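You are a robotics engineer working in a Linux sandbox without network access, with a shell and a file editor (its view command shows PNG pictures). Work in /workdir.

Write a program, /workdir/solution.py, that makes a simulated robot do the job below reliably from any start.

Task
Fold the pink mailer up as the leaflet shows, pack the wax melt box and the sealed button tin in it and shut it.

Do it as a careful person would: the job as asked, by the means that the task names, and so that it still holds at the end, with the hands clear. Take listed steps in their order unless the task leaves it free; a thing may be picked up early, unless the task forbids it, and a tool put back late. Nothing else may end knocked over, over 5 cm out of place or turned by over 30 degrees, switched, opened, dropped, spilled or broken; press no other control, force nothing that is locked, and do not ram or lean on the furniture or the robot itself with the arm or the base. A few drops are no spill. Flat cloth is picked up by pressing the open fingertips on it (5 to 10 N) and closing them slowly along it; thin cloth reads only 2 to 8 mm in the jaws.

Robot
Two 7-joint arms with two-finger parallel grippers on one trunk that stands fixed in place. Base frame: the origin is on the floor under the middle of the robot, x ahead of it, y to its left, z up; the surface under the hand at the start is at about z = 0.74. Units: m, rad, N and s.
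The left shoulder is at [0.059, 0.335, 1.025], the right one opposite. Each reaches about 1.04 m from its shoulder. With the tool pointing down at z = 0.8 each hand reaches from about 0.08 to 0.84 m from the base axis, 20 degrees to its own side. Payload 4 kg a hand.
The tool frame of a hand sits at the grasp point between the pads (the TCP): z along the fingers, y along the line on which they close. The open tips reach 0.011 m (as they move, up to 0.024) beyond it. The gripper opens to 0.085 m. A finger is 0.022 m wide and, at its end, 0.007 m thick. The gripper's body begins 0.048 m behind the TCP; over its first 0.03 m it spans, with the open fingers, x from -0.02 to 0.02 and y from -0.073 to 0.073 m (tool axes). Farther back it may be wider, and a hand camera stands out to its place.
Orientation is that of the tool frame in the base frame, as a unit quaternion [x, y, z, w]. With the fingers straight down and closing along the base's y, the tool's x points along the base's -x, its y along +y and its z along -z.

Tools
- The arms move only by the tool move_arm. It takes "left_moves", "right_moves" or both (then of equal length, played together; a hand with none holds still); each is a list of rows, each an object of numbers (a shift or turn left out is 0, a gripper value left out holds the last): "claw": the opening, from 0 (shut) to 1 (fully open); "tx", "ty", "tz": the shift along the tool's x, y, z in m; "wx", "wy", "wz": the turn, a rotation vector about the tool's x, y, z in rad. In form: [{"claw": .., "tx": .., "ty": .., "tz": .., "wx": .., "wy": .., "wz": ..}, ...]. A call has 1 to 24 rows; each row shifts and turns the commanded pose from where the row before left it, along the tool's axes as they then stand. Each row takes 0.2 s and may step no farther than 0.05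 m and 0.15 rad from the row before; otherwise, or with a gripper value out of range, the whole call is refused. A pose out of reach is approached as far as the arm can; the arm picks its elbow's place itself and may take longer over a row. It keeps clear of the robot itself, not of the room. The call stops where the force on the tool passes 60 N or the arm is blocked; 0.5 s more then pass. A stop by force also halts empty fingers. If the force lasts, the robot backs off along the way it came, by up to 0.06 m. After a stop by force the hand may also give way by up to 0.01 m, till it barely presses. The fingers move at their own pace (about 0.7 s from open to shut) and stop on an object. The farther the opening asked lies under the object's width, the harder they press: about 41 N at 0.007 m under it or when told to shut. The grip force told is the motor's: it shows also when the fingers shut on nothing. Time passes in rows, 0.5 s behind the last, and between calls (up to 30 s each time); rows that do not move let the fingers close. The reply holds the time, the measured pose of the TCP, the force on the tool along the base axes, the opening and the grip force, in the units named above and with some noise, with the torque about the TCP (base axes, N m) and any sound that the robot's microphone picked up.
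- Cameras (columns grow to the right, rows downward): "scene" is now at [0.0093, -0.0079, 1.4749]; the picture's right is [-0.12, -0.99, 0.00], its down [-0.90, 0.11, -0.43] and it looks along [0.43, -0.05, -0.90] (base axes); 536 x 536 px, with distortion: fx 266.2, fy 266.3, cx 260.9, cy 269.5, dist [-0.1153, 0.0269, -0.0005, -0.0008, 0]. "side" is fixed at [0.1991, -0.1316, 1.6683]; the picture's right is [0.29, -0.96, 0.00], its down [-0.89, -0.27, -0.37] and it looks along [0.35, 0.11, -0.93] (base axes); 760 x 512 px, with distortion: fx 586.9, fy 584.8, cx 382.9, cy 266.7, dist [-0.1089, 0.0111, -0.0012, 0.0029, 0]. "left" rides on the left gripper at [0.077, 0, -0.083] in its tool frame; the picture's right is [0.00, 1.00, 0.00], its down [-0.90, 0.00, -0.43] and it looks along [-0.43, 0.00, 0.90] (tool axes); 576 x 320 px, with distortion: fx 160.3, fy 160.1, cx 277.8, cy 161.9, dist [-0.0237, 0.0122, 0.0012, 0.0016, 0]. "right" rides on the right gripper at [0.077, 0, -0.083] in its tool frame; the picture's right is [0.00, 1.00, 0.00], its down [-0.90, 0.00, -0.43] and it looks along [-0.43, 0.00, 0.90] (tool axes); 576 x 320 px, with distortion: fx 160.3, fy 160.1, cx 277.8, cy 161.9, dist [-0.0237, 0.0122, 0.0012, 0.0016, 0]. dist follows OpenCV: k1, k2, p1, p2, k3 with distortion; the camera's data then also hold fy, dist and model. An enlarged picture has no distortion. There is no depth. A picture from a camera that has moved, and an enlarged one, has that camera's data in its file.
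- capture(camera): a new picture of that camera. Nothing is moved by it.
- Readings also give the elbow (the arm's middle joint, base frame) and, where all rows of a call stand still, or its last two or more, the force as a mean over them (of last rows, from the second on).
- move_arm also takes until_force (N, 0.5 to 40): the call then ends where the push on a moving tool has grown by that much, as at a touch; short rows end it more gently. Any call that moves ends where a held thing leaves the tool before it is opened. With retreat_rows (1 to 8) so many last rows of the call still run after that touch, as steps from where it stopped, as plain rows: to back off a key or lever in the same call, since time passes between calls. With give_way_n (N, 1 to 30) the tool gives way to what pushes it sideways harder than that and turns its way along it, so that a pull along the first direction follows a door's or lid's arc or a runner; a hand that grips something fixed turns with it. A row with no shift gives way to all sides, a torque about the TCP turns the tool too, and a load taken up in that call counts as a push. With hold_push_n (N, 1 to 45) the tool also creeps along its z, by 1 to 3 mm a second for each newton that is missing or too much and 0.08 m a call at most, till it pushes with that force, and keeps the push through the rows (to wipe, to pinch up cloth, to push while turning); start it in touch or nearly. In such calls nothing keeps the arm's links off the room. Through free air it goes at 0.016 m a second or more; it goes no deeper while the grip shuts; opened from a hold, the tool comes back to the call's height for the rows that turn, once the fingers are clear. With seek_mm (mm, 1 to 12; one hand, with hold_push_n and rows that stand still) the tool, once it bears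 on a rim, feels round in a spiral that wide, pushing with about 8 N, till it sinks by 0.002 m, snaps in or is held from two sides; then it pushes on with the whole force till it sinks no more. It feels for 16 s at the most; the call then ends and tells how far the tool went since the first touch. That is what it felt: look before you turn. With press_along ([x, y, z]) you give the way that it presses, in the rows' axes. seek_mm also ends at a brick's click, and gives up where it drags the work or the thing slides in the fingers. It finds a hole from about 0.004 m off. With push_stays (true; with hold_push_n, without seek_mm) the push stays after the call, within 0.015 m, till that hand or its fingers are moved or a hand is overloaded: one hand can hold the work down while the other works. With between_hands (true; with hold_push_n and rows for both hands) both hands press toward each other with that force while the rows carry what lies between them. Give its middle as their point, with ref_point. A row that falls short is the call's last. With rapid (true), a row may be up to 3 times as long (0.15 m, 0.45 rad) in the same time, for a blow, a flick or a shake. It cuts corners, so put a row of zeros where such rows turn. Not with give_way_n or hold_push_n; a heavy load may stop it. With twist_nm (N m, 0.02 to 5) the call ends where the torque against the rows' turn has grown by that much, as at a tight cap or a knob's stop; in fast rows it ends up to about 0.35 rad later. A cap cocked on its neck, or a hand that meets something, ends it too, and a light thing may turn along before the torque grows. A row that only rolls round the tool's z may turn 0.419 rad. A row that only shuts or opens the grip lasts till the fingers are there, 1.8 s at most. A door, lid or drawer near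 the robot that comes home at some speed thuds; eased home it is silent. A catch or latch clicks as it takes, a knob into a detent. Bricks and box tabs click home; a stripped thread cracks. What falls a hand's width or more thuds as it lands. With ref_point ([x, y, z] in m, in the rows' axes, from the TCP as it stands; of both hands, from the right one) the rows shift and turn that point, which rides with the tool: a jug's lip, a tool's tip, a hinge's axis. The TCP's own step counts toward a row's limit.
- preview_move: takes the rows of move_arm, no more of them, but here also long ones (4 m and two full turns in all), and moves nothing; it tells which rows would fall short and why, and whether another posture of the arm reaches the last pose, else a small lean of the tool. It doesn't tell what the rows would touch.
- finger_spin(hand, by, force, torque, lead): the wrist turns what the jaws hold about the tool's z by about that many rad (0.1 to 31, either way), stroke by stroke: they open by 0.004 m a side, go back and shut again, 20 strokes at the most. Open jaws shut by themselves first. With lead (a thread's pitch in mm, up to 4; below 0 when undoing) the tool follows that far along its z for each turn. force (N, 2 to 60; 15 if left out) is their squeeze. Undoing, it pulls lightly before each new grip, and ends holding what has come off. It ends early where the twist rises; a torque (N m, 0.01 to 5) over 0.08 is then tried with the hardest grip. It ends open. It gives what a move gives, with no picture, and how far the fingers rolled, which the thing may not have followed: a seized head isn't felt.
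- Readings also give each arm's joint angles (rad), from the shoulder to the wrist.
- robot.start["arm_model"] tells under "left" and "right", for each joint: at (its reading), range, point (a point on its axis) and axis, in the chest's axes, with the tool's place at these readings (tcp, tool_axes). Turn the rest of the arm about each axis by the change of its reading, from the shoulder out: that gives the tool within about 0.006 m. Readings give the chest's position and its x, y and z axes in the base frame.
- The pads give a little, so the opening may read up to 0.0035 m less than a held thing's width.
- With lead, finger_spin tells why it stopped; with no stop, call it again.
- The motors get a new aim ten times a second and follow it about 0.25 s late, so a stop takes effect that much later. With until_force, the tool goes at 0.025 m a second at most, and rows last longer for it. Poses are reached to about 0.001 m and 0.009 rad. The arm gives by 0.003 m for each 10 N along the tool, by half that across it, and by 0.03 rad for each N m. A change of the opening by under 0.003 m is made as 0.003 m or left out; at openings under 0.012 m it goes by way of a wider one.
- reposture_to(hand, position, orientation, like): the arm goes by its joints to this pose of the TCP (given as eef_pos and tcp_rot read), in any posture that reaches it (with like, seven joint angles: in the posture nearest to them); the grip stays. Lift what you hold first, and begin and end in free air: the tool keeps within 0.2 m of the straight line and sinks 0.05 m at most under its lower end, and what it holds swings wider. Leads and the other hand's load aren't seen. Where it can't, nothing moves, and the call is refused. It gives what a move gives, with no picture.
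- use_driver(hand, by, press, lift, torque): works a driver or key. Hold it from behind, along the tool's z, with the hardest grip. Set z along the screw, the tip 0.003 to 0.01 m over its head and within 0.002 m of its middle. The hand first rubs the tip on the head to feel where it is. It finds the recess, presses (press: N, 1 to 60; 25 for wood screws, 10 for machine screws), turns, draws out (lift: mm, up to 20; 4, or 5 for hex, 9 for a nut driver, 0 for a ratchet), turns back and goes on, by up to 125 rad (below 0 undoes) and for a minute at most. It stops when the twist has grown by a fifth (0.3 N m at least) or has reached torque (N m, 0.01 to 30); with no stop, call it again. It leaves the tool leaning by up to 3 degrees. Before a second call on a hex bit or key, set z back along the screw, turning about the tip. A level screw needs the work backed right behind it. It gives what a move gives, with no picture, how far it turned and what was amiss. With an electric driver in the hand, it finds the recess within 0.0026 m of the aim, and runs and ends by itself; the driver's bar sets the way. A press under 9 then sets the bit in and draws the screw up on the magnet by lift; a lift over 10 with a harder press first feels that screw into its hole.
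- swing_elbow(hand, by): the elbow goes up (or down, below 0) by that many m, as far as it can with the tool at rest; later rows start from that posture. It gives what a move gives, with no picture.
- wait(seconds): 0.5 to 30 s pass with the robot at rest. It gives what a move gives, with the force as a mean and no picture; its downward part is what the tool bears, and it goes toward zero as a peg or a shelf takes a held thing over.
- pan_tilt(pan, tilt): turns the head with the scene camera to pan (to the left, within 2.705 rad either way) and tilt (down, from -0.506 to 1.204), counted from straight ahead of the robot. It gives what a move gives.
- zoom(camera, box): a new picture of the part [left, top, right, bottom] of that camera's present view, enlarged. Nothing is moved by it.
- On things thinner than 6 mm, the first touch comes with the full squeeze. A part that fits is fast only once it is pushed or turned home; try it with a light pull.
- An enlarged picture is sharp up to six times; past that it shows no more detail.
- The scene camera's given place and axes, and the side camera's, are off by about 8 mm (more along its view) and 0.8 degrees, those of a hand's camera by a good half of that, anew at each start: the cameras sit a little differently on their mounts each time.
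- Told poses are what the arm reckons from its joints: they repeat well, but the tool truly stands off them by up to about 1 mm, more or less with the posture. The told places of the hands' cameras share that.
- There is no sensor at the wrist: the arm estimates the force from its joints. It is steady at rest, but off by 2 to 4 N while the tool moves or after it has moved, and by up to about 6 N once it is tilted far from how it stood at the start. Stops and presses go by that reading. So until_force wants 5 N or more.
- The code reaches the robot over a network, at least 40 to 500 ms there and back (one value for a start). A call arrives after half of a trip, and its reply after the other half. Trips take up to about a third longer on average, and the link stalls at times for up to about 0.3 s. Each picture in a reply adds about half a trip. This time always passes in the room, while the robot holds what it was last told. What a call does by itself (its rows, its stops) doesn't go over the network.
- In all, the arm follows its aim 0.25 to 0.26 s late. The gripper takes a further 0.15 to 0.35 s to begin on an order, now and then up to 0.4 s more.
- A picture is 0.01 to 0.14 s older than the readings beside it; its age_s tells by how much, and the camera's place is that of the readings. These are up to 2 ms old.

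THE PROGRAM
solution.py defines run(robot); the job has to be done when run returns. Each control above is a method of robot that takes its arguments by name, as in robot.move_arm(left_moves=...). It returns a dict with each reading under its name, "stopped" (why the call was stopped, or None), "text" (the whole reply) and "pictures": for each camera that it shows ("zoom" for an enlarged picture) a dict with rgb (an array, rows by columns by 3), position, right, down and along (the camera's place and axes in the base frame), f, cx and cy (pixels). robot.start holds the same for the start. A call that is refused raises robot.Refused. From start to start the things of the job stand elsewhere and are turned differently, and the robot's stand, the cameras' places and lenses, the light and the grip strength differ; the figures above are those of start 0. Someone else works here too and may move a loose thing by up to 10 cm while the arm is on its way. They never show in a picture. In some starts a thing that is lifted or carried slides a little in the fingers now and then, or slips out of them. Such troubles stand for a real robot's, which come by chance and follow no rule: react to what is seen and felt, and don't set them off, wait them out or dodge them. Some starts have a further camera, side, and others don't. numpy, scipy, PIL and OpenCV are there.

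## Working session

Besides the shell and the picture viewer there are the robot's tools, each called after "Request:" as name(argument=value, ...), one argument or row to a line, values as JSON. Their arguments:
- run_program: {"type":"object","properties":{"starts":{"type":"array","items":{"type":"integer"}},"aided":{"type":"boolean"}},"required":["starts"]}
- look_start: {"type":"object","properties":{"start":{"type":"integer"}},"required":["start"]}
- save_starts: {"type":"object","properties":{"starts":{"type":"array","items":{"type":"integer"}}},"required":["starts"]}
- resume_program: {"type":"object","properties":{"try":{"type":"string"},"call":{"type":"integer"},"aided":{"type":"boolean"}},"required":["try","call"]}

Start 0 reads:
time_s: 0.0
left_eef_pos: [0.4284, 0.1677, 1.0694]
left_tcp_rot: [0.0, 1.0, -0.001, 0.0]
left_ft_force: [0.0, 0.0, 0.0]
left_torque: [0.0, 0.0, 0.0]
left_opening: 0.0852
left_finger_force: 0.0
left_joint angles: [-0.23, 0.339, -0.899, 1.506, 0.265, 1.424, 2.463]
left_elbow: [0.1899, 0.3691, 1.4229]
right_eef_pos: [0.4858, -0.2435, 1.0131]
right_tcp_rot: [0.0, 1.0, 0.0, 0.0]
right_ft_force: [0.0, 0.0, 0.0]
right_torque: [0.0, 0.0, 0.0]
right_opening: 0.0852
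right_finger_force: 0.1
right_joint angles: [-0.403, 0.482, -0.922, 1.543, 0.391, 1.314, 2.576]
right_elbow: [0.2318, -0.4121, 1.4001]
chest position: [-0.0, 0.0001, 1.0249]
chest axes: [[1.0, 0.0, 0.0], [0.0, 1.0, 0.0], [0.0, 0.0, 1.0]]
head pan, tilt: [-0.12, 1.126]
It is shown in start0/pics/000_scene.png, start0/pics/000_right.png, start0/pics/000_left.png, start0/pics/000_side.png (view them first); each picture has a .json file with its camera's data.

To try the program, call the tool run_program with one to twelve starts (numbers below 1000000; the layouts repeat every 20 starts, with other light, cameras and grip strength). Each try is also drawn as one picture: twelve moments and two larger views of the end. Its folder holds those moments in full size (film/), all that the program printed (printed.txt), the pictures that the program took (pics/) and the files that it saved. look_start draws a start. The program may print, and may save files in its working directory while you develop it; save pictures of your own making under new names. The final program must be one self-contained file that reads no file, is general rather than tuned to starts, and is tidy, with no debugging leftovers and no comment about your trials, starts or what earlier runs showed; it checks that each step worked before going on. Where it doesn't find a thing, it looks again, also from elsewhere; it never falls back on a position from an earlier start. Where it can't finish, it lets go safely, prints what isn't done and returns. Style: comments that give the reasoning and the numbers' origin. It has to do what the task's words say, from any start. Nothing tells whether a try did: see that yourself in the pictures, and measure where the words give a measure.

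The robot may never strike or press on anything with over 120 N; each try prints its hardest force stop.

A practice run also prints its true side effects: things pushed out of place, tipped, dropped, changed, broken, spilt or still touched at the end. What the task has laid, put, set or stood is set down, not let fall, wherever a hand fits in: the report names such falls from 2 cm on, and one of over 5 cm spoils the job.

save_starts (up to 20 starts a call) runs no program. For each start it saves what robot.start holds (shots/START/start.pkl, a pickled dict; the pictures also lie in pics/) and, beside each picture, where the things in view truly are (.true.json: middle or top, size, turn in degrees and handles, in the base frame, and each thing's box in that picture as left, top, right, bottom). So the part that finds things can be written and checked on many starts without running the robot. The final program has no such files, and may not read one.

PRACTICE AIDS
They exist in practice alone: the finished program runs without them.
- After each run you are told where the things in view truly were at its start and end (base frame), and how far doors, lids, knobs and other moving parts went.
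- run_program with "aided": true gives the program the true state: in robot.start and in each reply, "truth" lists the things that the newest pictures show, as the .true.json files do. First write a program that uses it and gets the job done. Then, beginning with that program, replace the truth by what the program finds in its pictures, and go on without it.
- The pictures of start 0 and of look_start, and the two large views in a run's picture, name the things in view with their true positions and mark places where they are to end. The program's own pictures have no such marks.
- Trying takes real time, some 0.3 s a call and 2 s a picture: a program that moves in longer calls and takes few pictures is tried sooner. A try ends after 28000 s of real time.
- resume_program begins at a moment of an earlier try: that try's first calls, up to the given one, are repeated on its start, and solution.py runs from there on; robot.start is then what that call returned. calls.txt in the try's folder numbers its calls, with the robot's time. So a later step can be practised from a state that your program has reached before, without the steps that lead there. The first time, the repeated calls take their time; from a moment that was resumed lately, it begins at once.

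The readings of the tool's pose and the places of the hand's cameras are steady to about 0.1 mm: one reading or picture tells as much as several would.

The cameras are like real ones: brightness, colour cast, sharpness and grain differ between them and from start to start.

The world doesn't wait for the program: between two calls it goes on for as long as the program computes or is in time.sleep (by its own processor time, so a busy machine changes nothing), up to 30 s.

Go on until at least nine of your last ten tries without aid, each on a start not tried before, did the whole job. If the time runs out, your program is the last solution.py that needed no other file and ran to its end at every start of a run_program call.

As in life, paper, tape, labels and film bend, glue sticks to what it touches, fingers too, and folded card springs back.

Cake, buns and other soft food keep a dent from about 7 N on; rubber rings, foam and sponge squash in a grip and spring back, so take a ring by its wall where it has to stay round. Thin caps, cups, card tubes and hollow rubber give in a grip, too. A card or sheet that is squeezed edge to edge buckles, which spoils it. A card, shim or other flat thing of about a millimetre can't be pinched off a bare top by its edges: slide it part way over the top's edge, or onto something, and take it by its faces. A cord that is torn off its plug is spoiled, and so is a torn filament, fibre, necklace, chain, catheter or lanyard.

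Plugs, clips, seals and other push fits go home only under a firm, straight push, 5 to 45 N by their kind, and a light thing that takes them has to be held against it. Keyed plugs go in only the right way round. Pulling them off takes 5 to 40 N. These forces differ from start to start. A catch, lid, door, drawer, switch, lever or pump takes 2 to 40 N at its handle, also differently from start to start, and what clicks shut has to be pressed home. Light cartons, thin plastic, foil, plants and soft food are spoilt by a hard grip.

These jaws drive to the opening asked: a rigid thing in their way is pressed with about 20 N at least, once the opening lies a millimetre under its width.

```bash
cd /workdir; ls -laR . | head -50; cat start0/pics/*.json; nproc; free -g
```

```text
.:
total 16
drwxr-xr-x  4 agent agent 4096 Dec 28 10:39 .
drwxr-xr-x 22 root  root  4096 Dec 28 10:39 ..
drwxr-xr-x  2 agent agent 4096 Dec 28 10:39 pics
drwxr-xr-x  3 agent agent 4096 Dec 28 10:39 start0

./pics:
total 8
drwxr-xr-x 2 agent agent 4096 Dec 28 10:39 .
drwxr-xr-x 4 agent agent 4096 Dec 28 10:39 ..

./start0:
total 12
drwxr-xr-x 3 agent agent 4096 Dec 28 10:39 .
drwxr-xr-x 4 agent agent 4096 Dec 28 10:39 ..
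drwxr-xr-x 2 agent agent 4096 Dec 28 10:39 pics

./start0/pics:
total 1688
drwxr-xr-x 2 agent agent   4096 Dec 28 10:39 .
drwxr-xr-x 3 agent agent   4096 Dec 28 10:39 ..
-rw-r--r-- 1 agent agent    275 Jan  1  1970 000_left.json
-rw-r--r-- 1 agent agent 288293 Jan  1  1970 000_left.png
-rw-r--r-- 1 agent agent    276 Jan  1  1970 000_right.json
-rw-r--r-- 1 agent agent 271253 Jan  1  1970 000_right.png
-rw-r--r-- 1 agent agent    278 Jan  1  1970 000_scene.json
-rw-r--r-- 1 agent agent 457515 Jan  1  1970 000_scene.png
-rw-r--r-- 1 agent agent    278 Jan  1  1970 000_side.json
-rw-r--r-- 1 agent agent 679637 Jan  1  1970 000_side.png
{"position": [0.3511, 0.1674, 1.1525], "right": [-0.0004, 1.0, -0.0021], "down": [0.9023, 0.0012, 0.4312], "along": [0.4312, -0.0017, -0.9023], "f": 160.3, "cx": 277.8, "cy": 161.9, "fy": 160.1, "dist": [-0.0237, 0.0122, 0.0012, 0.0016, 0], "model": "radial", "age_s": 0.117}{"position": [0.4093, -0.2443, 1.0958], "right": [0.0013, 1.0, -0.0012], "down": [0.9022, -0.0007, 0.4313], "along": [0.4313, -0.0016, -0.9022], "f": 160.3, "cx": 277.8, "cy": 161.9, "fy": 160.1, "dist": [-0.0237, 0.0122, 0.0012, 0.0016, 0], "model": "radial", "age_s": 0.127}{"position": [0.0093, -0.0079, 1.4749], "right": [-0.12, -0.9928, 0.0], "down": [-0.8962, 0.1083, -0.4303], "along": [0.4272, -0.0516, -0.9027], "f": 266.2, "cx": 260.9, "cy": 269.5, "fy": 266.3, "dist": [-0.1153, 0.0269, -0.0005, -0.0008, 0], "model": "radial", "age_s": 0.136}{"position": [0.1991, -0.1316, 1.6683], "right": [0.2894, -0.9572, 0.0], "down": [-0.8908, -0.2693, -0.3661], "along": [0.3504, 0.1059, -0.9306], "f": 586.9, "cx": 382.9, "cy": 266.7, "fy": 584.8, "dist": [-0.1089, 0.0111, -0.0012, 0.0029, 0], "model": "radial", "age_s": 0.117}2
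               total        used        free      shared  buff/cache   available
Mem:               3           0           3           0           0           3
Swap:              0           0           0
```

View /workdir/start0/pics/000_scene.png

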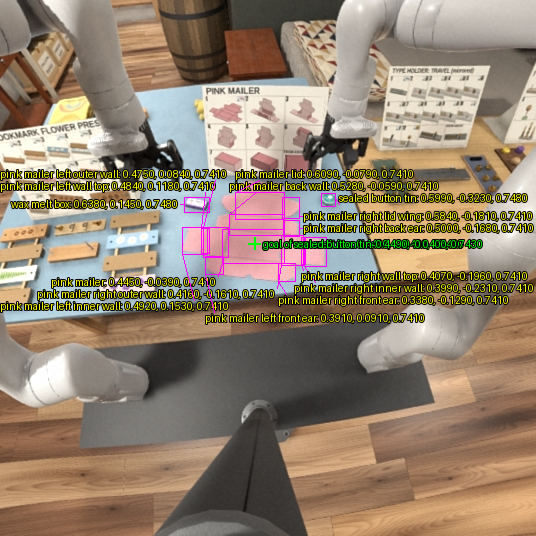

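View /workdir/start0/pics/000_side.png

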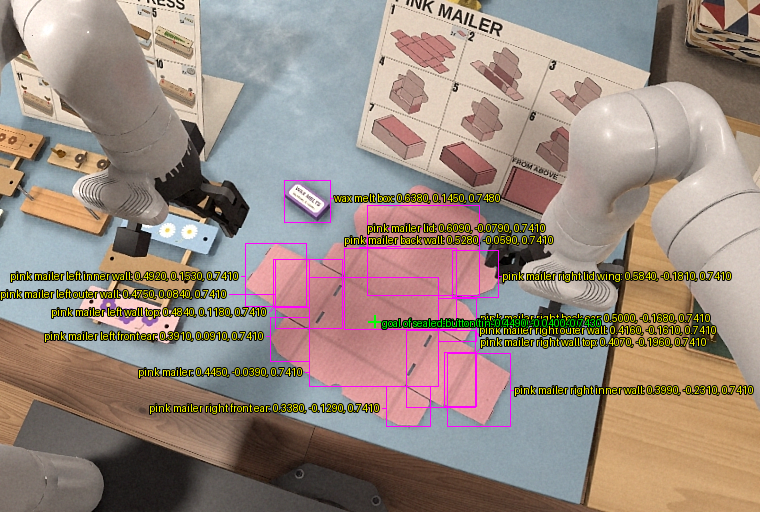

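View /workdir/start0/pics/000_left.png

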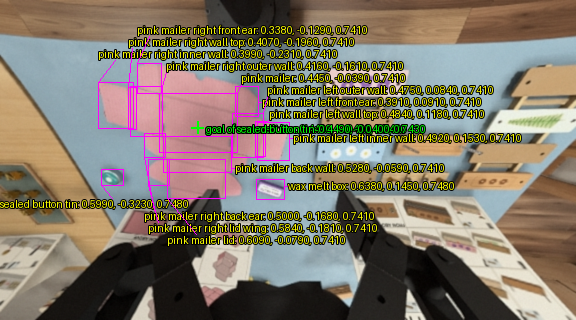

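View /workdir/start0/pics/000_right.png

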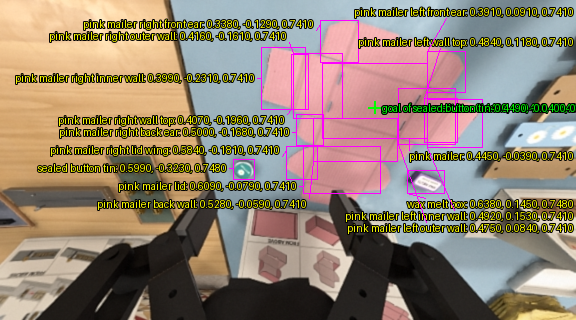

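Request:
save_starts(
  starts=[0,1,2,3,4,5,6,7,8,9,10,11,12,13,14,15,16,17,18,19],
)

```text
shots/0: start.pkl, pics/000_scene.true.json, pics/000_right.true.json, pics/000_left.true.json, pics/000_side.true.json
shots/1: start.pkl, pics/000_scene.true.json, pics/000_right.true.json, pics/000_left.true.json, pics/000_side.true.json
shots/2: start.pkl, pics/000_scene.true.json, pics/000_right.true.json, pics/000_left.true.json, pics/000_side.true.json
shots/3: start.pkl, pics/000_scene.true.json, pics/000_right.true.json, pics/000_left.true.json, pics/000_side.true.json
shots/4: start.pkl, pics/000_scene.true.json, pics/000_right.true.json, pics/000_left.true.json, pics/000_side.true.json
shots/5: start.pkl, pics/000_scene.true.json, pics/000_right.true.json, pics/000_left.true.json, pics/000_side.true.json
shots/6: start.pkl, pics/000_scene.true.json, pics/000_right.true.json, pics/000_left.true.json, pics/000_side.true.json
shots/7: start.pkl, pics/000_scene.true.json, pics/000_right.true.json, pics/000_left.true.json, pics/000_side.true.json
shots/8: start.pkl, pics/000_scene.true.json, pics/000_right.true.json, pics/000_left.true.json, pics/000_side.true.json
shots/9: start.pkl, pics/000_scene.true.json, pics/000_right.true.json, pics/000_left.true.json, pics/000_side.true.json
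shots/10: start.pkl, pics/000_scene.true.json, pics/000_right.true.json, pics/000_left.true.json, pics/000_side.true.json
shots/11: start.pkl, pics/000_scene.true.json, pics/000_right.true.json, pics/000_left.true.json, pics/000_side.true.json
shots/12: start.pkl, pics/000_scene.true.json, pics/000_right.true.json, pics/000_left.true.json, pics/000_side.true.json
shots/13: start.pkl, pics/000_scene.true.json, pics/000_right.true.json, pics/000_left.true.json, pics/000_side.true.json
shots/14: start.pkl, pics/000_scene.true.json, pics/000_right.true.json, pics/000_left.true.json, pics/000_side.true.json
shots/15: start.pkl, pics/000_scene.true.json, pics/000_right.true.json, pics/000_left.true.json, pics/000_side.true.json
shots/16: start.pkl, pics/000_scene.true.json, pics/000_right.true.json, pics/000_left.true.json, pics/000_side.true.json
shots/17: start.pkl, pics/000_scene.true.json, pics/000_right.true.json, pics/000_left.true.json, pics/000_side.true.json
shots/18: start.pkl, pics/000_scene.true.json, pics/000_right.true.json, pics/000_left.true.json, pics/000_side.true.json
shots/19: start.pkl, pics/000_scene.true.json, pics/000_right.true.json, pics/000_left.true.json, pics/000_side.true.json
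```

```bash
cd /workdir; ls shots/0 shots/0/pics; python3 -c "
import pickle,json
s=pickle.load(open('shots/0/start.pkl','rb'))
for k,v in s.items():
    if k!='pictures': print(k,':',v)
print({k:list(v.keys()) for k,v in s['pictures'].items()})
"; cat shots/0/pics/000_scene.true.json; python3 -V; pip list 2>/dev/null
```

```text
shots/0:
pics
start.pkl

shots/0/pics:
000_left.json
000_left.png
000_left.true.json
000_right.json
000_right.png
000_right.true.json
000_scene.json
000_scene.png
000_scene.true.json
000_side.json
000_side.png
000_side.true.json
stopped : None
text : time_s: 0.0
left_eef_pos: [0.4284, 0.1677, 1.0694]
left_tcp_rot: [0.0, 1.0, -0.001, 0.0]
left_ft_force: [0.0, 0.0, 0.0]
left_torque: [0.0, 0.0, 0.0]
left_opening: 0.0852
left_finger_force: 0.0
left_joint angles: [-0.23, 0.339, -0.899, 1.506, 0.265, 1.424, 2.463]
left_elbow: [0.1899, 0.3691, 1.4229]
right_eef_pos: [0.4858, -0.2435, 1.0131]
right_tcp_rot: [0.0, 1.0, 0.0, 0.0]
right_ft_force: [0.0, 0.0, 0.0]
right_torque: [0.0, 0.0, 0.0]
right_opening: 0.0852
right_finger_force: 0.1
right_joint angles: [-0.403, 0.482, -0.922, 1.543, 0.391, 1.314, 2.576]
right_elbow: [0.2318, -0.4121, 1.4001]
chest position: [-0.0, 0.0001, 1.0249]
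chest axes: [[1.0, 0.0, 0.0], [0.0, 1.0, 0.0], [0.0, 0.0, 1.0]]
head pan, tilt: [-0.12, 1.126]
time_s : 0.0
left_eef_pos : [0.4284, 0.1677, 1.0694]
left_tcp_rot : [0.0, 1.0, -0.001, 0.0]
left_ft_force : [0.0, 0.0, 0.0]
left_torque : [0.0, 0.0, 0.0]
left_opening : 0.0852
left_finger_force : 0.0
left_joint angles : [-0.23, 0.339, -0.899, 1.506, 0.265, 1.424, 2.463]
left_elbow : [0.1899, 0.3691, 1.4229]
right_eef_pos : [0.4858, -0.2435, 1.0131]
right_tcp_rot : [0.0, 1.0, 0.0, 0.0]
right_ft_force : [0.0, 0.0, 0.0]
right_torque : [0.0, 0.0, 0.0]
right_opening : 0.0852
right_finger_force : 0.1
right_joint angles : [-0.403, 0.482, -0.922, 1.543, 0.391, 1.314, 2.576]
right_elbow : [0.2318, -0.4121, 1.4001]
chest position : [-0.0, 0.0001, 1.0249]
chest axes : [[1.0, 0.0, 0.0], [0.0, 1.0, 0.0], [0.0, 0.0, 1.0]]
head pan, tilt : [-0.12, 1.126]
arm_model : {'left': {'at': [-0.23091, 0.33929, -0.8985, 1.50657, 0.26564, 1.42332, 2.46231], 'range': [[-3.05433, 3.05433], [-2.19911, 2.19911], [-3.05433, 3.05433], [0.03491, 2.53073], [-3.05433, 3.05433], [-2.04204, 2.04204], [-3.05433, 3.05433]], 'point': [[0.06, 0.33, -0.1284], [0.0588, 0.3352, 0.0], [0.1255, 0.3575, 0.1984], [0.19, 0.3686, 0.3984], [0.3468, 0.2342, 0.3696], [0.4283, 0.1683, 0.3541], [0.4282, 0.168, 0.1866]], 'axis': [[0.0, 0.0, -1.0], [-0.2289, 0.9734, 0.0], [0.3241, 0.0762, 0.943], [0.5756, 0.7751, -0.2605], [0.77, -0.621, -0.1463], [0.6277, 0.7785, -0.0008], [0.0, -0.001, -1.0]], 'slides': [False, False, False, False, False, False, False], 'tcp': [0.4282, 0.1678, 0.0446], 'tool_axes': [[-1.0, -0.0008, 0.0], [-0.0008, 1.0, -0.001], [0.0, -0.001, -1.0]]}, 'right': {'at': [-0.403, 0.48084, -0.92223, 1.54217, 0.3913, 1.31388, 2.57628], 'range': [[-3.05433, 3.05433], [-2.19911, 2.19911], [-3.05433, 3.05433], [0.03491, 2.53073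], [-3.05433, 3.05433], [-2.04204, 2.04204], [-3.05433, 3.05433]], 'point': [[0.06, -0.33, -0.1284], [0.0579, -0.3349, 0.0], [0.1449, -0.379, 0.1865], [0.2318, -0.4118, 0.3754], [0.3995, -0.2986, 0.3248], [0.4859, -0.2437, 0.2979], [0.4859, -0.2435, 0.1305]], 'axis': [[0.0, 0.0, 1.0], [0.3922, 0.9199, 0.0], [-0.4255, 0.1814, -0.8866], [-0.413, 0.8328, 0.3686], [-0.8171, -0.5176, 0.254], [-0.5352, 0.8447, -0.0003], [-0.0003, 0.0002, 1.0]], 'slides': [False, False, False, False, False, False, False], 'tcp': [0.4859, -0.2436, -0.0116], 'tool_axes': [[-1.0, 0.0005, -0.0003], [0.0005, 1.0, -0.0002], [0.0003, -0.0002, -1.0]]}}
{'scene': ['position', 'right', 'down', 'along', 'f', 'cx', 'cy', 'fy', 'dist', 'model', 'age_s', 'rgb'], 'right': ['position', 'right', 'down', 'along', 'f', 'cx', 'cy', 'fy', 'dist', 'model', 'age_s', 'rgb'], 'left': ['position', 'right', 'down', 'along', 'f', 'cx', 'cy', 'fy', 'dist', 'model', 'age_s', 'rgb'], 'side': ['position', 'right', 'down', 'along', 'f', 'cx', 'cy', 'fy', 'dist', 'model', 'age_s', 'rgb']}
{"time_s": 0.0, "things": [{"name": "pink mailer", "centre": [0.445, -0.039, 0.741], "size": [0.186, 0.105, 0.003], "yaw": -104.0, "tilt": 0, "foot_top_z": [0.74, 0.743], "box": [222, 229, 284, 263]}, {"name": "wax melt box", "centre": [0.638, 0.145, 0.748], "size": [0.078, 0.036, 0.017], "yaw": -112.0, "tilt": 0, "foot_top_z": [0.74, 0.757], "box": [184, 197, 209, 212]}, {"name": "pink mailer inside", "top": [0.449, -0.04, 0.743], "size": [0.142, 0.078], "yaw": -104.0}, {"name": "sealed button tin", "centre": [0.599, -0.323, 0.748], "size": [0.048, 0.048, 0.017], "yaw": -141.0, "tilt": 0, "foot_top_z": [0.74, 0.757], "box": [321, 193, 335, 206]}, {"name": "pink mailer right back ear", "centre": [0.5, -0.168, 0.741], "handles": [[0.492, -0.184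, 0.741]], "moves": "turns", "axis": [-0.97, 0.24, 0.0], "pivot": [0.508, -0.146, 0.741], "now": 0.0, "shut_open": [90.0, 0.0], "box": [283, 220, 299, 236]}, {"name": "pink mailer right inner wall", "centre": [0.399, -0.231, 0.741], "handles": [[0.393, -0.254, 0.741]], "moves": "turns", "axis": [-0.97, 0.24, 0.0], "pivot": [0.407, -0.199, 0.741], "now": 0.0, "shut_open": [90.0, 0.0], "box": [304, 237, 326, 266]}, {"name": "pink mailer right wall top", "centre": [0.407, -0.196, 0.741], "moves": "turns", "axis": [-0.97, 0.24, 0.0], "pivot": [0.408, -0.193, 0.741], "now": 0.0, "shut_open": [90.0, 0.0], "box": [301, 237, 305, 264]}, {"name": "pink mailer right outer wall", "centre": [0.416, -0.161, 0.741], "moves": "turns", "axis": [-0.97, 0.24, 0.0], "pivot": [0.424, -0.13, 0.741], "now": -0.0, "shut_open": [90.0, 0.0], "box": [281, 235, 303, 265]}, {"name": "pink mailer right lid wing", "centre": [0.584, -0.181, 0.741], "handles": [[0.588, -0.207, 0.741]], "moves": "turns", "axis": [-0.97, 0.24, 0.0], "pivot": [0.588, -0.158, 0.741], "now": 0.0, "shut_open": [90.0, 0.0], "box": [282, 197, 299, 218]}, {"name": "pink mailer right front ear", "centre": [0.338, -0.129, 0.741], "handles": [[0.337, -0.147, 0.741]], "moves": "turns", "axis": [-0.97, 0.24, 0.0], "pivot": [0.341, -0.106, 0.741], "now": -0.0, "shut_open": [90.0, 0.0], "box": [278, 263, 295, 281]}, {"name": "pink mailer back wall", "centre": [0.528, -0.059, 0.741], "moves": "turns", "axis": [-0.24, -0.97, 0.0], "pivot": [0.496, -0.051, 0.741], "now": -0.0, "shut_open": [90.0, 0.0], "box": [229, 214, 284, 235]}, {"name": "pink mailer left inner wall", "centre": [0.492, 0.153, 0.741], "handles": [[0.498, 0.176, 0.741]], "moves": "turns", "axis": [0.97, -0.24, 0.0], "pivot": [0.484, 0.122, 0.741], "now": 0.0, "shut_open":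 [90.0, 0.0], "box": [182, 227, 207, 254]}, {"name": "pink mailer left wall top", "centre": [0.484, 0.118, 0.741], "moves": "turns", "axis": [0.97, -0.24, 0.0], "pivot": [0.483, 0.115, 0.741], "now": 0.0, "shut_open": [90.0, 0.0], "box": [201, 228, 209, 253]}, {"name": "pink mailer left front ear", "centre": [0.391, 0.091, 0.741], "handles": [[0.399, 0.107, 0.741]], "moves": "turns", "axis": [0.97, -0.24, 0.0], "pivot": [0.383, 0.069, 0.741], "now": -0.0, "shut_open": [90.0, 0.0], "box": [205, 256, 223, 274]}, {"name": "pink mailer lid", "centre": [0.609, -0.079, 0.741], "moves": "turns", "axis": [-0.24, -0.97, 0.0], "pivot": [0.56, -0.067, 0.741], "now": -0.0, "shut_open": [90.0, 0.0], "box": [235, 192, 284, 219]}, {"name": "pink mailer left outer wall", "centre": [0.475, 0.084, 0.741], "moves": "turns", "axis": [0.97, -0.24, 0.0], "pivot": [0.467, 0.052, 0.741], "now": -0.0, "shut_open": [90.0, 0.0], "box": [203, 227, 228, 257]}]}Python 3.13.15
```

View /workdir/shots/0/pics/000_side.png

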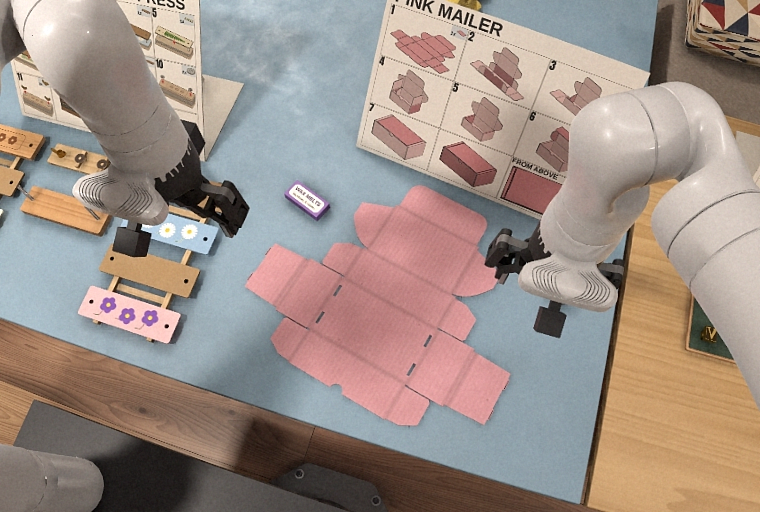

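```bash
cd /workdir; mkdir -p dev; cat > dev/summ.py <<'E'
import pickle,json,glob
import numpy as np, cv2
ims=[]
for s in range(20):
    st=pickle.load(open(f'shots/{s}/start.pkl','rb'))
    th={}
    for f in glob.glob(f'shots/{s}/pics/*.true.json'):
        for t in json.load(open(f))['things']: th[t['name']]=t
    m=th['pink mailer']
    print(s,list(st['pictures']),'M',m['centre'],m['size'],m['yaw'],'in',th['pink mailer inside']['size'])
    for n in ['wax melt box','sealed button tin']:
        t=th.get(n); print('     ',n,t and (t['centre'],t['size'],t['yaw']))
    print('      ',[n for n in th if not n.startswith('pink mailer') and n not in ('wax melt box','sealed button tin')], st['left_eef_pos'],st['right_eef_pos'],st['head pan, tilt'],st['chest position'])
    ims.append(st['pictures']['scene']['rgb'][60:360,60:476])
for k in range(2):
    M=np.vstack([np.hstack(ims[k*10+r*4:k*10+r*4+4]+[np.zeros_like(ims[0])]*0) for r in range(2)])
rows=[np.hstack(ims[r*4:r*4+4]) for r in range(5)]
cv2.imwrite('dev/m_scene.png',np.vstack(rows)[:,:,::-1])
E
python3 dev/summ.py
```

```text
0 ['scene', 'right', 'left', 'side'] M [0.445, -0.039, 0.741] [0.186, 0.105, 0.003] -104.0 in [0.142, 0.078]
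      wax melt box ([0.638, 0.145, 0.748], [0.078, 0.036, 0.017], -112.0)
      sealed button tin ([0.599, -0.323, 0.748], [0.048, 0.048, 0.017], -141.0)
       [] [0.4284, 0.1677, 1.0694] [0.4858, -0.2435, 1.0131] [-0.12, 1.126] [-0.0, 0.0001, 1.0249]
1 ['scene', 'right', 'left', 'side'] M [0.338, -0.014, 0.741] [0.186, 0.105, 0.003] -67.0 in [0.142, 0.078]
      wax melt box ([0.642, 0.285, 0.748], [0.078, 0.036, 0.017], -62.0)
      sealed button tin ([0.59, -0.238, 0.748], [0.048, 0.048, 0.017], -53.0)
       ['blue daisy blotter', 'brass v letter'] [0.4924, 0.2297, 1.043] [0.4863, -0.2432, 1.041] [0.04, 1.199] [-0.0002, 0.0001, 1.0249]
2 ['scene', 'right', 'left', 'side'] M [0.449, 0.051, 0.741] [0.186, 0.105, 0.003] -105.0 in [0.142, 0.078]
      wax melt box ([0.614, 0.274, 0.748], [0.078, 0.036, 0.017], 165.0)
      sealed button tin ([0.666, -0.204, 0.748], [0.048, 0.048, 0.017], -160.0)
       [] [0.4944, 0.2256, 1.0264] [0.4406, -0.1325, 1.0494] [-0.089, 1.127] [0.0001, -0.0002, 1.0249]
3 ['scene', 'right', 'left', 'side'] M [0.534, -0.122, 0.741] [0.186, 0.105, 0.003] -59.0 in [0.142, 0.078]
      wax melt box ([0.531, 0.214, 0.748], [0.078, 0.036, 0.017], -172.0)
      sealed button tin ([0.631, -0.386, 0.748], [0.048, 0.048, 0.017], 19.0)
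       ['brass v letter', 'corrugated card layer'] [0.52, 0.1561, 1.0301] [0.5416, -0.3834, 0.9983] [-0.026, 0.845] [0.0, -0.0002, 1.0247]
4 ['scene', 'right', 'left', 'side'] M [0.476, 0.083, 0.741] [0.186, 0.105, 0.003] -75.0 in [0.142, 0.078]
      wax melt box ([0.698, 0.323, 0.748], [0.078, 0.036, 0.017], 172.0)
      sealed button tin ([0.749, -0.236, 0.748], [0.048, 0.048, 0.017], -143.0)
       ['corrugated card layer', 'ribbed drying rack', 'blue daisy blotter', 'pink viola blotter', 'brass k letter', 'brass v letter'] [0.4866, 0.337, 1.017] [0.4389, -0.6135, 0.9821] [-0.016, 1.028] [0.0001, 0.0, 1.0247]
5 ['scene', 'right', 'left', 'side'] M [0.453, -0.127, 0.741] [0.186, 0.105, 0.003] -40.0 in [0.142, 0.078]
      wax melt box ([0.513, 0.176, 0.748], [0.078, 0.036, 0.017], -124.0)
      sealed button tin ([0.731, -0.321, 0.748], [0.048, 0.048, 0.017], -84.0)
       [] [0.4472, 0.1072, 1.0612] [0.4691, -0.2738, 1.0569] [-0.182, 1.038] [-0.0, 0.0, 1.0247]
6 ['scene', 'right', 'left', 'side'] M [0.438, 0.03, 0.741] [0.186, 0.105, 0.003] -75.0 in [0.142, 0.078]
      wax melt box ([0.508, 0.25, 0.748], [0.078, 0.036, 0.017], -140.0)
      sealed button tin ([0.485, -0.26, 0.748], [0.048, 0.048, 0.017], 30.0)
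       ['blue daisy blotter', 'corrugated card layer', 'ribbed drying rack', 'pink viola blotter'] [0.5487, 0.3032, 0.9915] [0.4873, -0.241, 1.0702] [-0.091, 1.201] [-0.0, 0.0, 1.0248]
7 ['scene', 'right', 'left', 'side'] M [0.403, 0.038, 0.741] [0.186, 0.105, 0.003] -83.0 in [0.142, 0.078]
      wax melt box ([0.443, 0.327, 0.748], [0.078, 0.036, 0.017], 121.0)
      sealed button tin ([0.58, -0.164, 0.748], [0.048, 0.048, 0.017], 47.0)
       [] [0.4905, 0.2352, 1.0079] [0.5319, -0.1143, 1.0137] [0.195, 0.862] [0.0, 0.0001, 1.0248]
8 ['scene', 'right', 'left', 'side'] M [0.386, 0.097, 0.741] [0.186, 0.105, 0.003] -95.0 in [0.142, 0.078]
      wax melt box ([0.577, 0.315, 0.748], [0.078, 0.036, 0.017], 28.0)
      sealed button tin ([0.571, -0.136, 0.748], [0.048, 0.048, 0.017], -112.0)
       [] [0.4657, 0.2796, 1.0742] [0.4448, -0.1184, 1.0462] [0.141, 0.951] [-0.0002, 0.0002, 1.0247]
9 ['scene', 'right', 'left', 'side'] M [0.468, -0.027, 0.741] [0.186, 0.105, 0.003] 39.0 in [0.142, 0.078]
      wax melt box ([0.608, 0.234, 0.748], [0.078, 0.036, 0.017], 159.0)
      sealed button tin ([0.584, -0.243, 0.748], [0.048, 0.048, 0.017], -40.0)
       [] [0.4993, 0.2143, 0.9917] [0.506, -0.1958, 1.0136] [-0.113, 1.199] [0.0002, 0.0001, 1.0248]
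10 ['scene', 'right', 'left', 'side'] M [0.393, 0.003, 0.741] [0.186, 0.105, 0.003] -94.0 in [0.142, 0.078]
      wax melt box ([0.561, 0.257, 0.748], [0.078, 0.036, 0.017], 96.0)
      sealed button tin ([0.651, -0.193, 0.748], [0.048, 0.048, 0.017], -8.0)
       ['blue daisy blotter', 'corrugated card layer', 'ribbed drying rack'] [0.5421, 0.316, 1.0027] [0.504, -0.2028, 1.0471] [0.187, 0.915] [-0.0001, 0.0, 1.0249]
11 ['scene', 'right', 'left', 'side'] M [0.416, 0.026, 0.741] [0.186, 0.105, 0.003] -70.0 in [0.142, 0.078]
      wax melt box ([0.667, 0.277, 0.748], [0.078, 0.036, 0.017], 98.0)
      sealed button tin ([0.635, -0.232, 0.748], [0.048, 0.048, 0.017], -180.0)
       [] [0.4826, 0.2494, 1.0655] [0.4371, -0.1432, 1.0584] [0.171, 0.881] [0.0, -0.0, 1.025]
12 ['scene', 'right', 'left', 'side'] M [0.364, -0.053, 0.741] [0.186, 0.105, 0.003] -56.0 in [0.142, 0.078]
      wax melt box ([0.627, 0.231, 0.748], [0.078, 0.036, 0.017], 97.0)
      sealed button tin ([0.611, -0.244, 0.748], [0.048, 0.048, 0.017], -10.0)
       [] [0.446, 0.1117, 1.0654] [0.492, -0.2312, 0.976] [-0.089, 1.044] [0.0001, 0.0001, 1.0248]
13 ['scene', 'right', 'left', 'side'] M [0.371, -0.053, 0.741] [0.186, 0.105, 0.003] -114.0 in [0.142, 0.078]
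      wax melt box ([0.56, 0.224, 0.748], [0.078, 0.036, 0.017], -100.0)
      sealed button tin ([0.518, -0.306, 0.748], [0.048, 0.048, 0.017], 82.0)
       ['brass v letter', 'brass diamond ornament'] [0.529, 0.125, 0.9804] [0.5166, -0.356, 1.0219] [-0.073, 1.201] [0.0002, -0.0, 1.0248]
14 ['scene', 'right', 'left', 'side'] M [0.467, 0.028, 0.741] [0.186, 0.105, 0.003] -98.0 in [0.142, 0.078]
      wax melt box ([0.659, 0.204, 0.748], [0.078, 0.036, 0.017], 14.0)
      sealed button tin ([0.675, -0.217, 0.748], [0.048, 0.048, 0.017], 119.0)
       ['corrugated card layer', 'pink viola blotter', 'ribbed drying rack'] [0.4717, 0.2696, 1.0548] [0.4924, -0.2304, 1.0331] [-0.141, 1.049] [-0.0, 0.0002, 1.0248]
15 ['scene', 'right', 'left', 'side'] M [0.528, 0.031, 0.741] [0.186, 0.105, 0.003] -115.0 in [0.142, 0.078]
      wax melt box ([0.72, 0.203, 0.748], [0.078, 0.036, 0.017], -75.0)
      sealed button tin ([0.621, -0.288, 0.748], [0.048, 0.048, 0.017], 56.0)
       ['corrugated card layer', 'blue daisy blotter', 'ribbed drying rack', 'pink viola blotter'] [0.5015, 0.2104, 1.0435] [0.4358, -0.1474, 1.0655] [0.075, 0.951] [0.0001, 0.0001, 1.0247]
16 ['scene', 'right', 'left', 'side'] M [0.39, 0.067, 0.741] [0.186, 0.105, 0.003] -102.0 in [0.142, 0.078]
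      wax melt box ([0.455, 0.369, 0.748], [0.078, 0.036, 0.017], 107.0)
      sealed button tin ([0.501, -0.154, 0.748], [0.048, 0.048, 0.017], 51.0)
       ['corrugated card layer', 'blue daisy blotter'] [0.5355, 0.373, 0.9986] [0.522, -0.1515, 1.0052] [0.131, 1.173] [0.0001, 0.0, 1.0247]
17 ['scene', 'right', 'left', 'side'] M [0.437, 0.087, 0.741] [0.186, 0.105, 0.003] -67.0 in [0.142, 0.078]
      wax melt box ([0.661, 0.339, 0.748], [0.078, 0.036, 0.017], -176.0)
      sealed button tin ([0.482, -0.255, 0.748], [0.048, 0.048, 0.017], -166.0)
       [] [0.4617, 0.2867, 1.0629] [0.5253, -0.1402, 0.9863] [0.044, 1.105] [-0.0001, -0.0001, 1.0248]
18 ['scene', 'right', 'left', 'side'] M [0.457, 0.015, 0.741] [0.186, 0.105, 0.003] -83.0 in [0.142, 0.078]
      wax melt box ([0.66, 0.242, 0.748], [0.078, 0.036, 0.017], -19.0)
      sealed button tin ([0.617, -0.223, 0.748], [0.048, 0.048, 0.017], -36.0)
       ['blue daisy blotter', 'corrugated card layer'] [0.4828, 0.2482, 1.0286] [0.5188, -0.1614, 1.0179] [0.103, 0.958] [0.0001, 0.0001, 1.0247]
19 ['scene', 'right', 'left', 'side'] M [0.409, 0.027, 0.741] [0.186, 0.105, 0.003] -87.0 in [0.142, 0.078]
      wax melt box ([0.651, 0.19, 0.748], [0.078, 0.036, 0.017], -160.0)
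      sealed button tin ([0.527, -0.171, 0.748], [0.048, 0.048, 0.017], -35.0)
       [] [0.5096, 0.1863, 0.9975] [0.519, -0.1607, 1.0201] [0.065, 0.899] [-0.0001, 0.0001, 1.0248]
```

View /workdir/dev/m_scene.png

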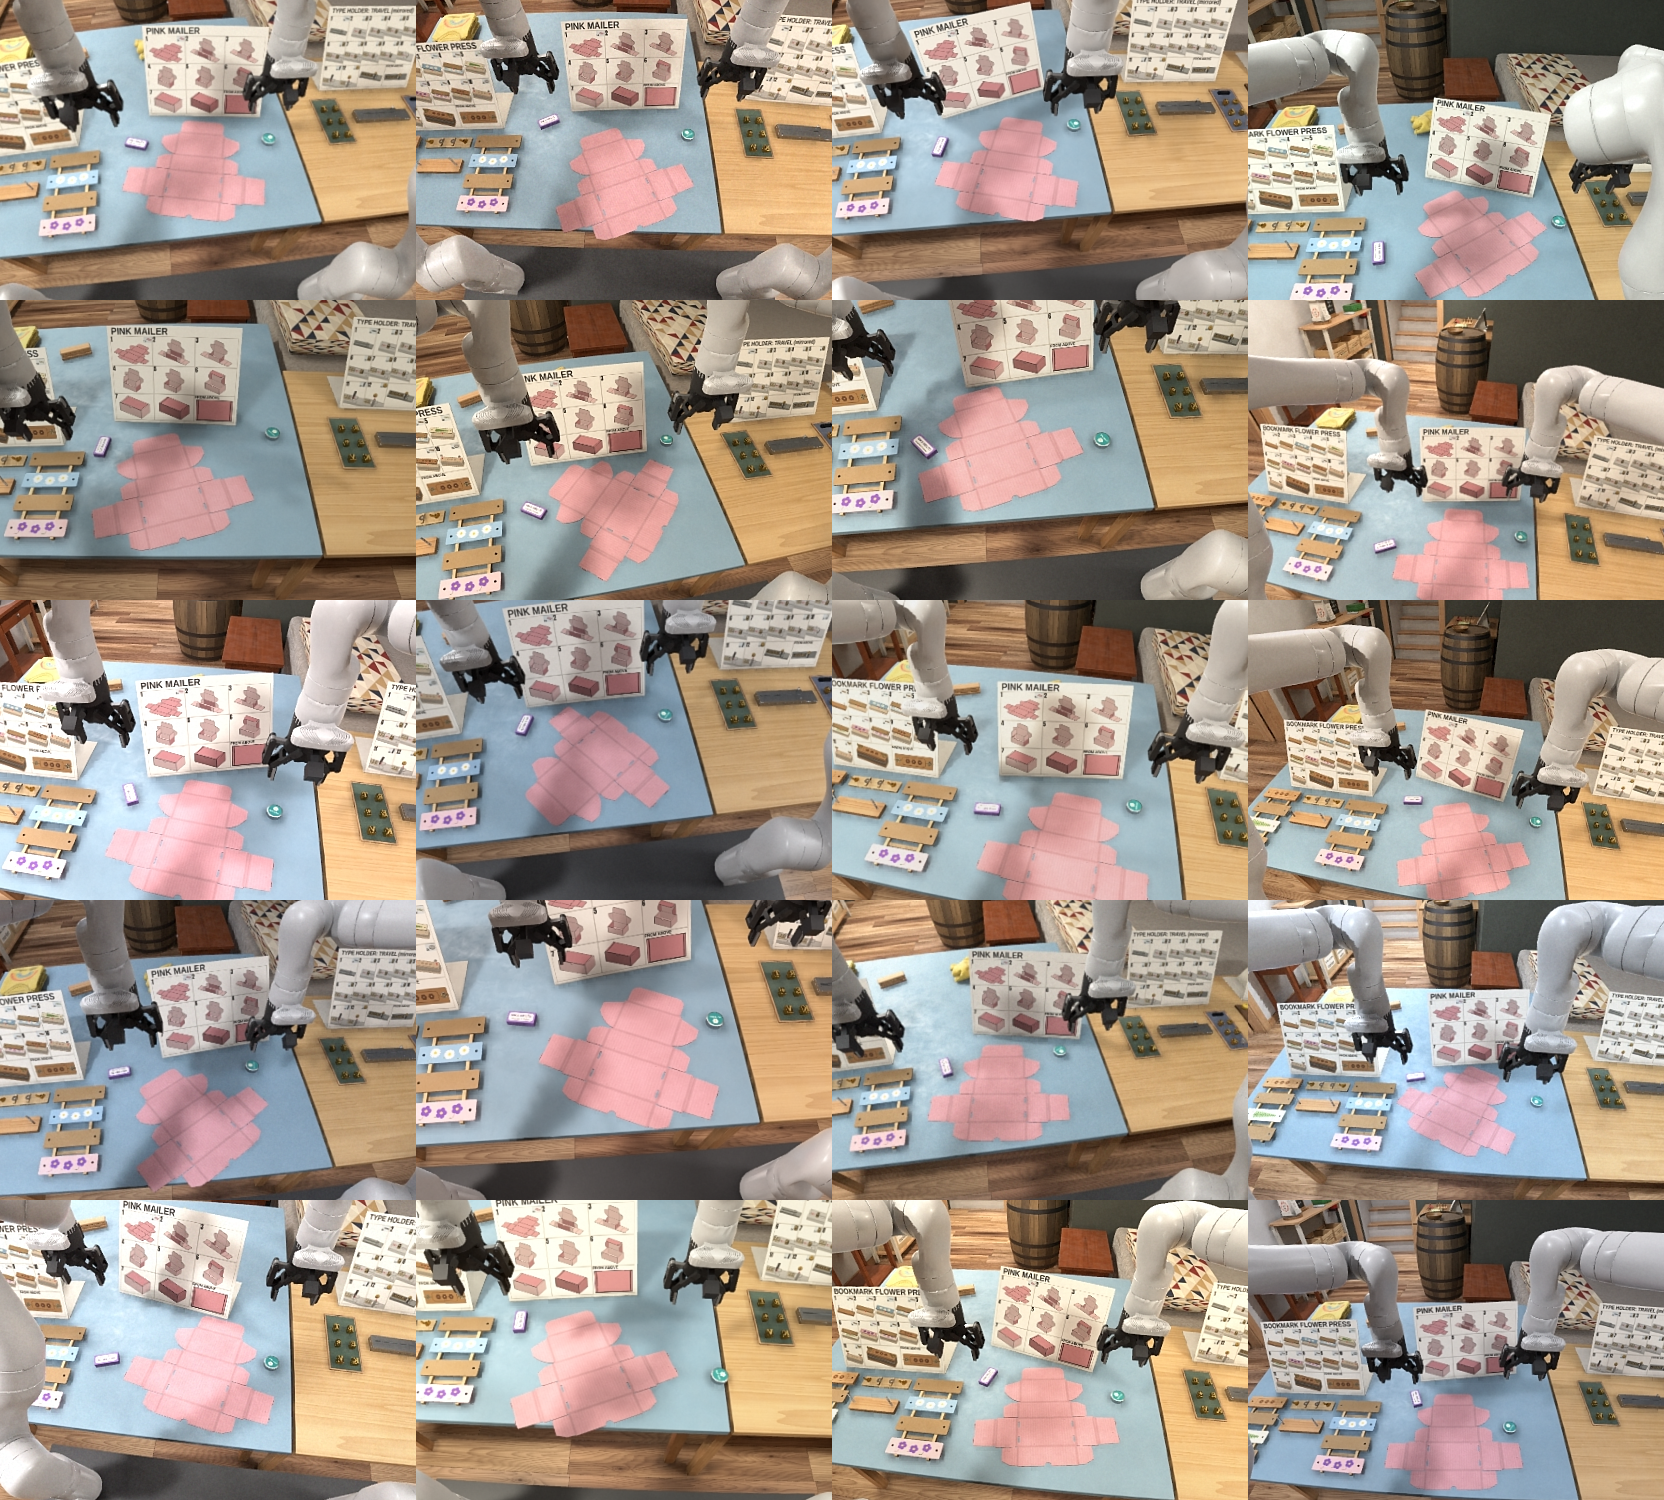

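```bash
cd /workdir; cat > solution.py <<'E'
import numpy as np, cv2, pickle
def run(robot):
    n=0
    out={}
    def z(cam,box,name):
        r=robot.zoom(camera=cam,box=box)
        p=r['pictures']['zoom']
        cv2.imwrite(name+'.png',p['rgb'][:,:,::-1]); out[name]=p
        print(name,{k:(v if k!='rgb' else v.shape) for k,v in p.items()}, r['text'])
    robot.move_arm(right_moves=[{'ty':-0.04,'tz':-0.01}]*5)
    z('side',[350,0,660,230],'leaf')
    z('side',[370,0,520,110],'leaf1')
    z('side',[460,30,650,150],'leaf2')
    z('side',[360,50,500,160],'leaf3')
    z('side',[470,100,630,220],'leaf4')
    z('side',[230,170,530,440],'blank')
    z('side',[240,230,370,350],'blankL')
    z('side',[390,310,520,430],'blankR')
    z('side',[340,170,510,300],'blankT')
    print(robot.start.keys())
    print([x for x in dir(robot) if not x.startswith('_')])
    pickle.dump(out,open('zooms.pkl','wb'))
    pickle.dump(robot.start,open('st.pkl','wb'))
    print(robot.start.get('truth'))
E
```

```text
(no output)
```

Request:
run_program(
  starts=[0],
  aided=true,
)

```text
start 0: the program ran to its end; ended at 7 s after 10 calls; force stops 0; side effects: none; picture: runs/002_start0/film.png
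truly, at the start (base frame, m): pink mailer middle [0.445, -0.039, 0.741], turned -104.0 degrees; wax melt box middle [0.638, 0.145, 0.748], turned -112.0 degrees; pink mailer inside top [0.449, -0.04, 0.743], turned -104.0 degrees; sealed button tin middle [0.599, -0.323, 0.748], turned -141.0 degrees; pink mailer right back ear middle [0.5, -0.168, 0.741], turned to 0.0 degrees (shut 90.0, open 0.0); pink mailer right inner wall middle [0.399, -0.231, 0.741], turned to 0.0 degrees (shut 90.0, open 0.0); pink mailer right wall top middle [0.407, -0.196, 0.741], turned to 0.0 degrees (shut 90.0, open 0.0); pink mailer right outer wall middle [0.416, -0.161, 0.741], turned to -0.0 degrees (shut 90.0, open 0.0); pink mailer right lid wing middle [0.584, -0.181, 0.741], turned to 0.0 degrees (shut 90.0, open 0.0); pink mailer right front ear middle [0.338, -0.129, 0.741], turned to -0.0 degrees (shut 90.0, open 0.0); pink mailer back wall middle [0.528, -0.059, 0.741], turned to -0.0 degrees (shut 90.0, open 0.0); pink mailer left inner wall middle [0.492, 0.153, 0.741], turned to 0.0 degrees (shut 90.0, open 0.0); pink mailer left wall top middle [0.484, 0.118, 0.741], turned to 0.0 degrees (shut 90.0, open 0.0); pink mailer left front ear middle [0.391, 0.091, 0.741], turned to -0.0 degrees (shut 90.0, open 0.0); pink mailer lid middle [0.609, -0.079, 0.741], turned to -0.0 degrees (shut 90.0, open 0.0); pink mailer left outer wall middle [0.475, 0.084, 0.741], turned to -0.0 degrees (shut 90.0, open 0.0)
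truly, at the end (base frame, m): pink mailer middle [0.445, -0.039, 0.741], turned -104.0 degrees; wax melt box middle [0.638, 0.145, 0.748], turned -112.0 degrees; pink mailer inside top [0.449, -0.04, 0.743], turned -104.0 degrees; sealed button tin middle [0.599, -0.323, 0.748], turned -141.0 degrees; pink mailer left inner wall middle [0.492, 0.153, 0.741], turned to 0.0 degrees (shut 90.0, open 0.0); pink mailer left wall top middle [0.484, 0.118, 0.741], turned to 0.0 degrees (shut 90.0, open 0.0); pink mailer left front ear middle [0.391, 0.091, 0.741], turned to -0.0 degrees (shut 90.0, open 0.0); pink mailer left outer wall middle [0.475, 0.084, 0.741], turned to -0.0 degrees (shut 90.0, open 0.0); brass v letter middle [0.59, -0.577, 0.754], turned -90.0 degrees; pink mailer left back ear middle [0.553, 0.051, 0.741], turned to 0.0 degrees (shut 90.0, open 0.0); corrugated card layer middle [0.429, 0.362, 0.754], turned -90.0 degrees; brass k letter middle [0.59, -0.627, 0.754], turned -90.0 degrees; brass diamond ornament middle [0.656, -0.577, 0.754], turned -90.0 degrees; pink viola blotter middle [0.346, 0.362, 0.754], turned -90.0 degrees; ribbed drying rack middle [0.47, 0.362, 0.746], turned -90.0 degrees; blue daisy blotter middle [0.512, 0.362, 0.754], turned -90.0 degrees
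truly, parts that move: pink mailer right back ear turns from 90 (shut) to 0 (open) degrees: 0 at the start, 0 to 0 on the way, 0 at the end; pink mailer right inner wall turns from 90 (shut) to 0 (open) degrees: 0 at the start, 0 to 0 on the way, 0 at the end; pink mailer right wall top turns from 90 (shut) to 0 (open) degrees: 0 at the start, 0 to 0 on the way, 0 at the end; pink mailer right outer wall turns from 90 (shut) to 0 (open) degrees: -0 at the start, -0 to -0 on the way, -0 at the end; pink mailer right lid wing turns from 90 (shut) to 0 (open) degrees: 0 at the start, 0 to 0 on the way, 0 at the end; pink mailer right front ear turns from 90 (shut) to 0 (open) degrees: -0 at the start, -0 to -0 on the way, -0 at the end; pink mailer back wall turns from 90 (shut) to 0 (open) degrees: -0 at the start, -0 to -0 on the way, -0 at the end; pink mailer left inner wall turns from 90 (shut) to 0 (open) degrees: 0 at the start, 0 to 0 on the way, 0 at the end
, {'name': 'pink mailer right back ear', 'centre': [0.5, -0.168, 0.741], 'handles': [[0.492, -0.184, 0.741]], 'moves': 'turns', 'axis': [-0.97, 0.24, 0.0], 'pivot': [0.508, -0.146, 0.741], 'now': 0.0, 'shut_open': [90.0, 0.0]}, {'name': 'pink mailer right inner wall', 'centre': [0.399, -0.231, 0.741], 'handles': [[0.393, -0.254, 0.741]], 'moves': 'turns', 'axis': [-0.97, 0.24, 0.0], 'pivot': [0.407, -0.199, 0.741], 'now': 0.0, 'shut_open': [90.0, 0.0]}, {'name': 'pink mailer right wall top', 'centre': [0.407, -0.196, 0.741], 'moves': 'turns', 'axis': [-0.97, 0.24, 0.0], 'pivot': [0.408, -0.193, 0.741], 'now': 0.0, 'shut_open': [90.0, 0.0]}, {'name': 'pink mailer right outer wall', 'centre': [0.416, -0.161, 0.741], 'moves': 'turns', 'axis': [-0.97, 0.24, 0.0], 'pivot': [0.424, -0.13, 0.741], 'now': -0.0, 'shut_open':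 [90.0, 0.0]}, {'name': 'pink mailer right lid wing', 'centre': [0.584, -0.181, 0.741], 'handles': [[0.588, -0.207, 0.741]], 'moves': 'turns', 'axis': [-0.97, 0.24, 0.0], 'pivot': [0.588, -0.158, 0.741], 'now': 0.0, 'shut_open': [90.0, 0.0]}, {'name': 'pink mailer right front ear', 'centre': [0.338, -0.129, 0.741], 'handles': [[0.337, -0.147, 0.741]], 'moves': 'turns', 'axis': [-0.97, 0.24, 0.0], 'pivot': [0.341, -0.106, 0.741], 'now': -0.0, 'shut_open': [90.0, 0.0]}, {'name': 'pink mailer back wall', 'centre': [0.528, -0.059, 0.741], 'moves': 'turns', 'axis': [-0.24, -0.97, 0.0], 'pivot': [0.496, -0.051, 0.741], 'now': -0.0, 'shut_open': [90.0, 0.0]}, {'name': 'pink mailer left inner wall', 'centre': [0.492, 0.153, 0.741], 'handles': [[0.498, 0.176, 0.741]], 'moves': 'turns', 'axis': [0.97, -0.24, 0.0], 'pivot': [0.484, 0.122, 0.741], 'now': 0.0, 'shut_open': [90.0, 0.0]}, {'name': 'pink mailer left wall top', 'centre': [0.484, 0.118, 0.741], 'moves': 'turns', 'axis': [0.97, -0.24, 0.0], 'pivot': [0.483, 0.115, 0.741], 'now': 0.0, 'shut_open': [90.0, 0.0]}, {'name': 'pink mailer left front ear', 'centre': [0.391, 0.091, 0.741], 'handles': [[0.399, 0.107, 0.741]], 'moves': 'turns', 'axis': [0.97, -0.24, 0.0], 'pivot': [0.383, 0.069, 0.741], 'now': -0.0, 'shut_open': [90.0, 0.0]}, {'name': 'pink mailer lid', 'centre': [0.609, -0.079, 0.741], 'moves': 'turns', 'axis': [-0.24, -0.97, 0.0], 'pivot': [0.56, -0.067, 0.741], 'now': -0.0, 'shut_open': [90.0, 0.0]}, {'name': 'pink mailer left outer wall', 'centre': [0.475, 0.084, 0.741], 'moves': 'turns', 'axis': [0.97, -0.24, 0.0], 'pivot': [0.467, 0.052, 0.741], 'now': -0.0, 'shut_open': [90.0, 0.0]}]
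```

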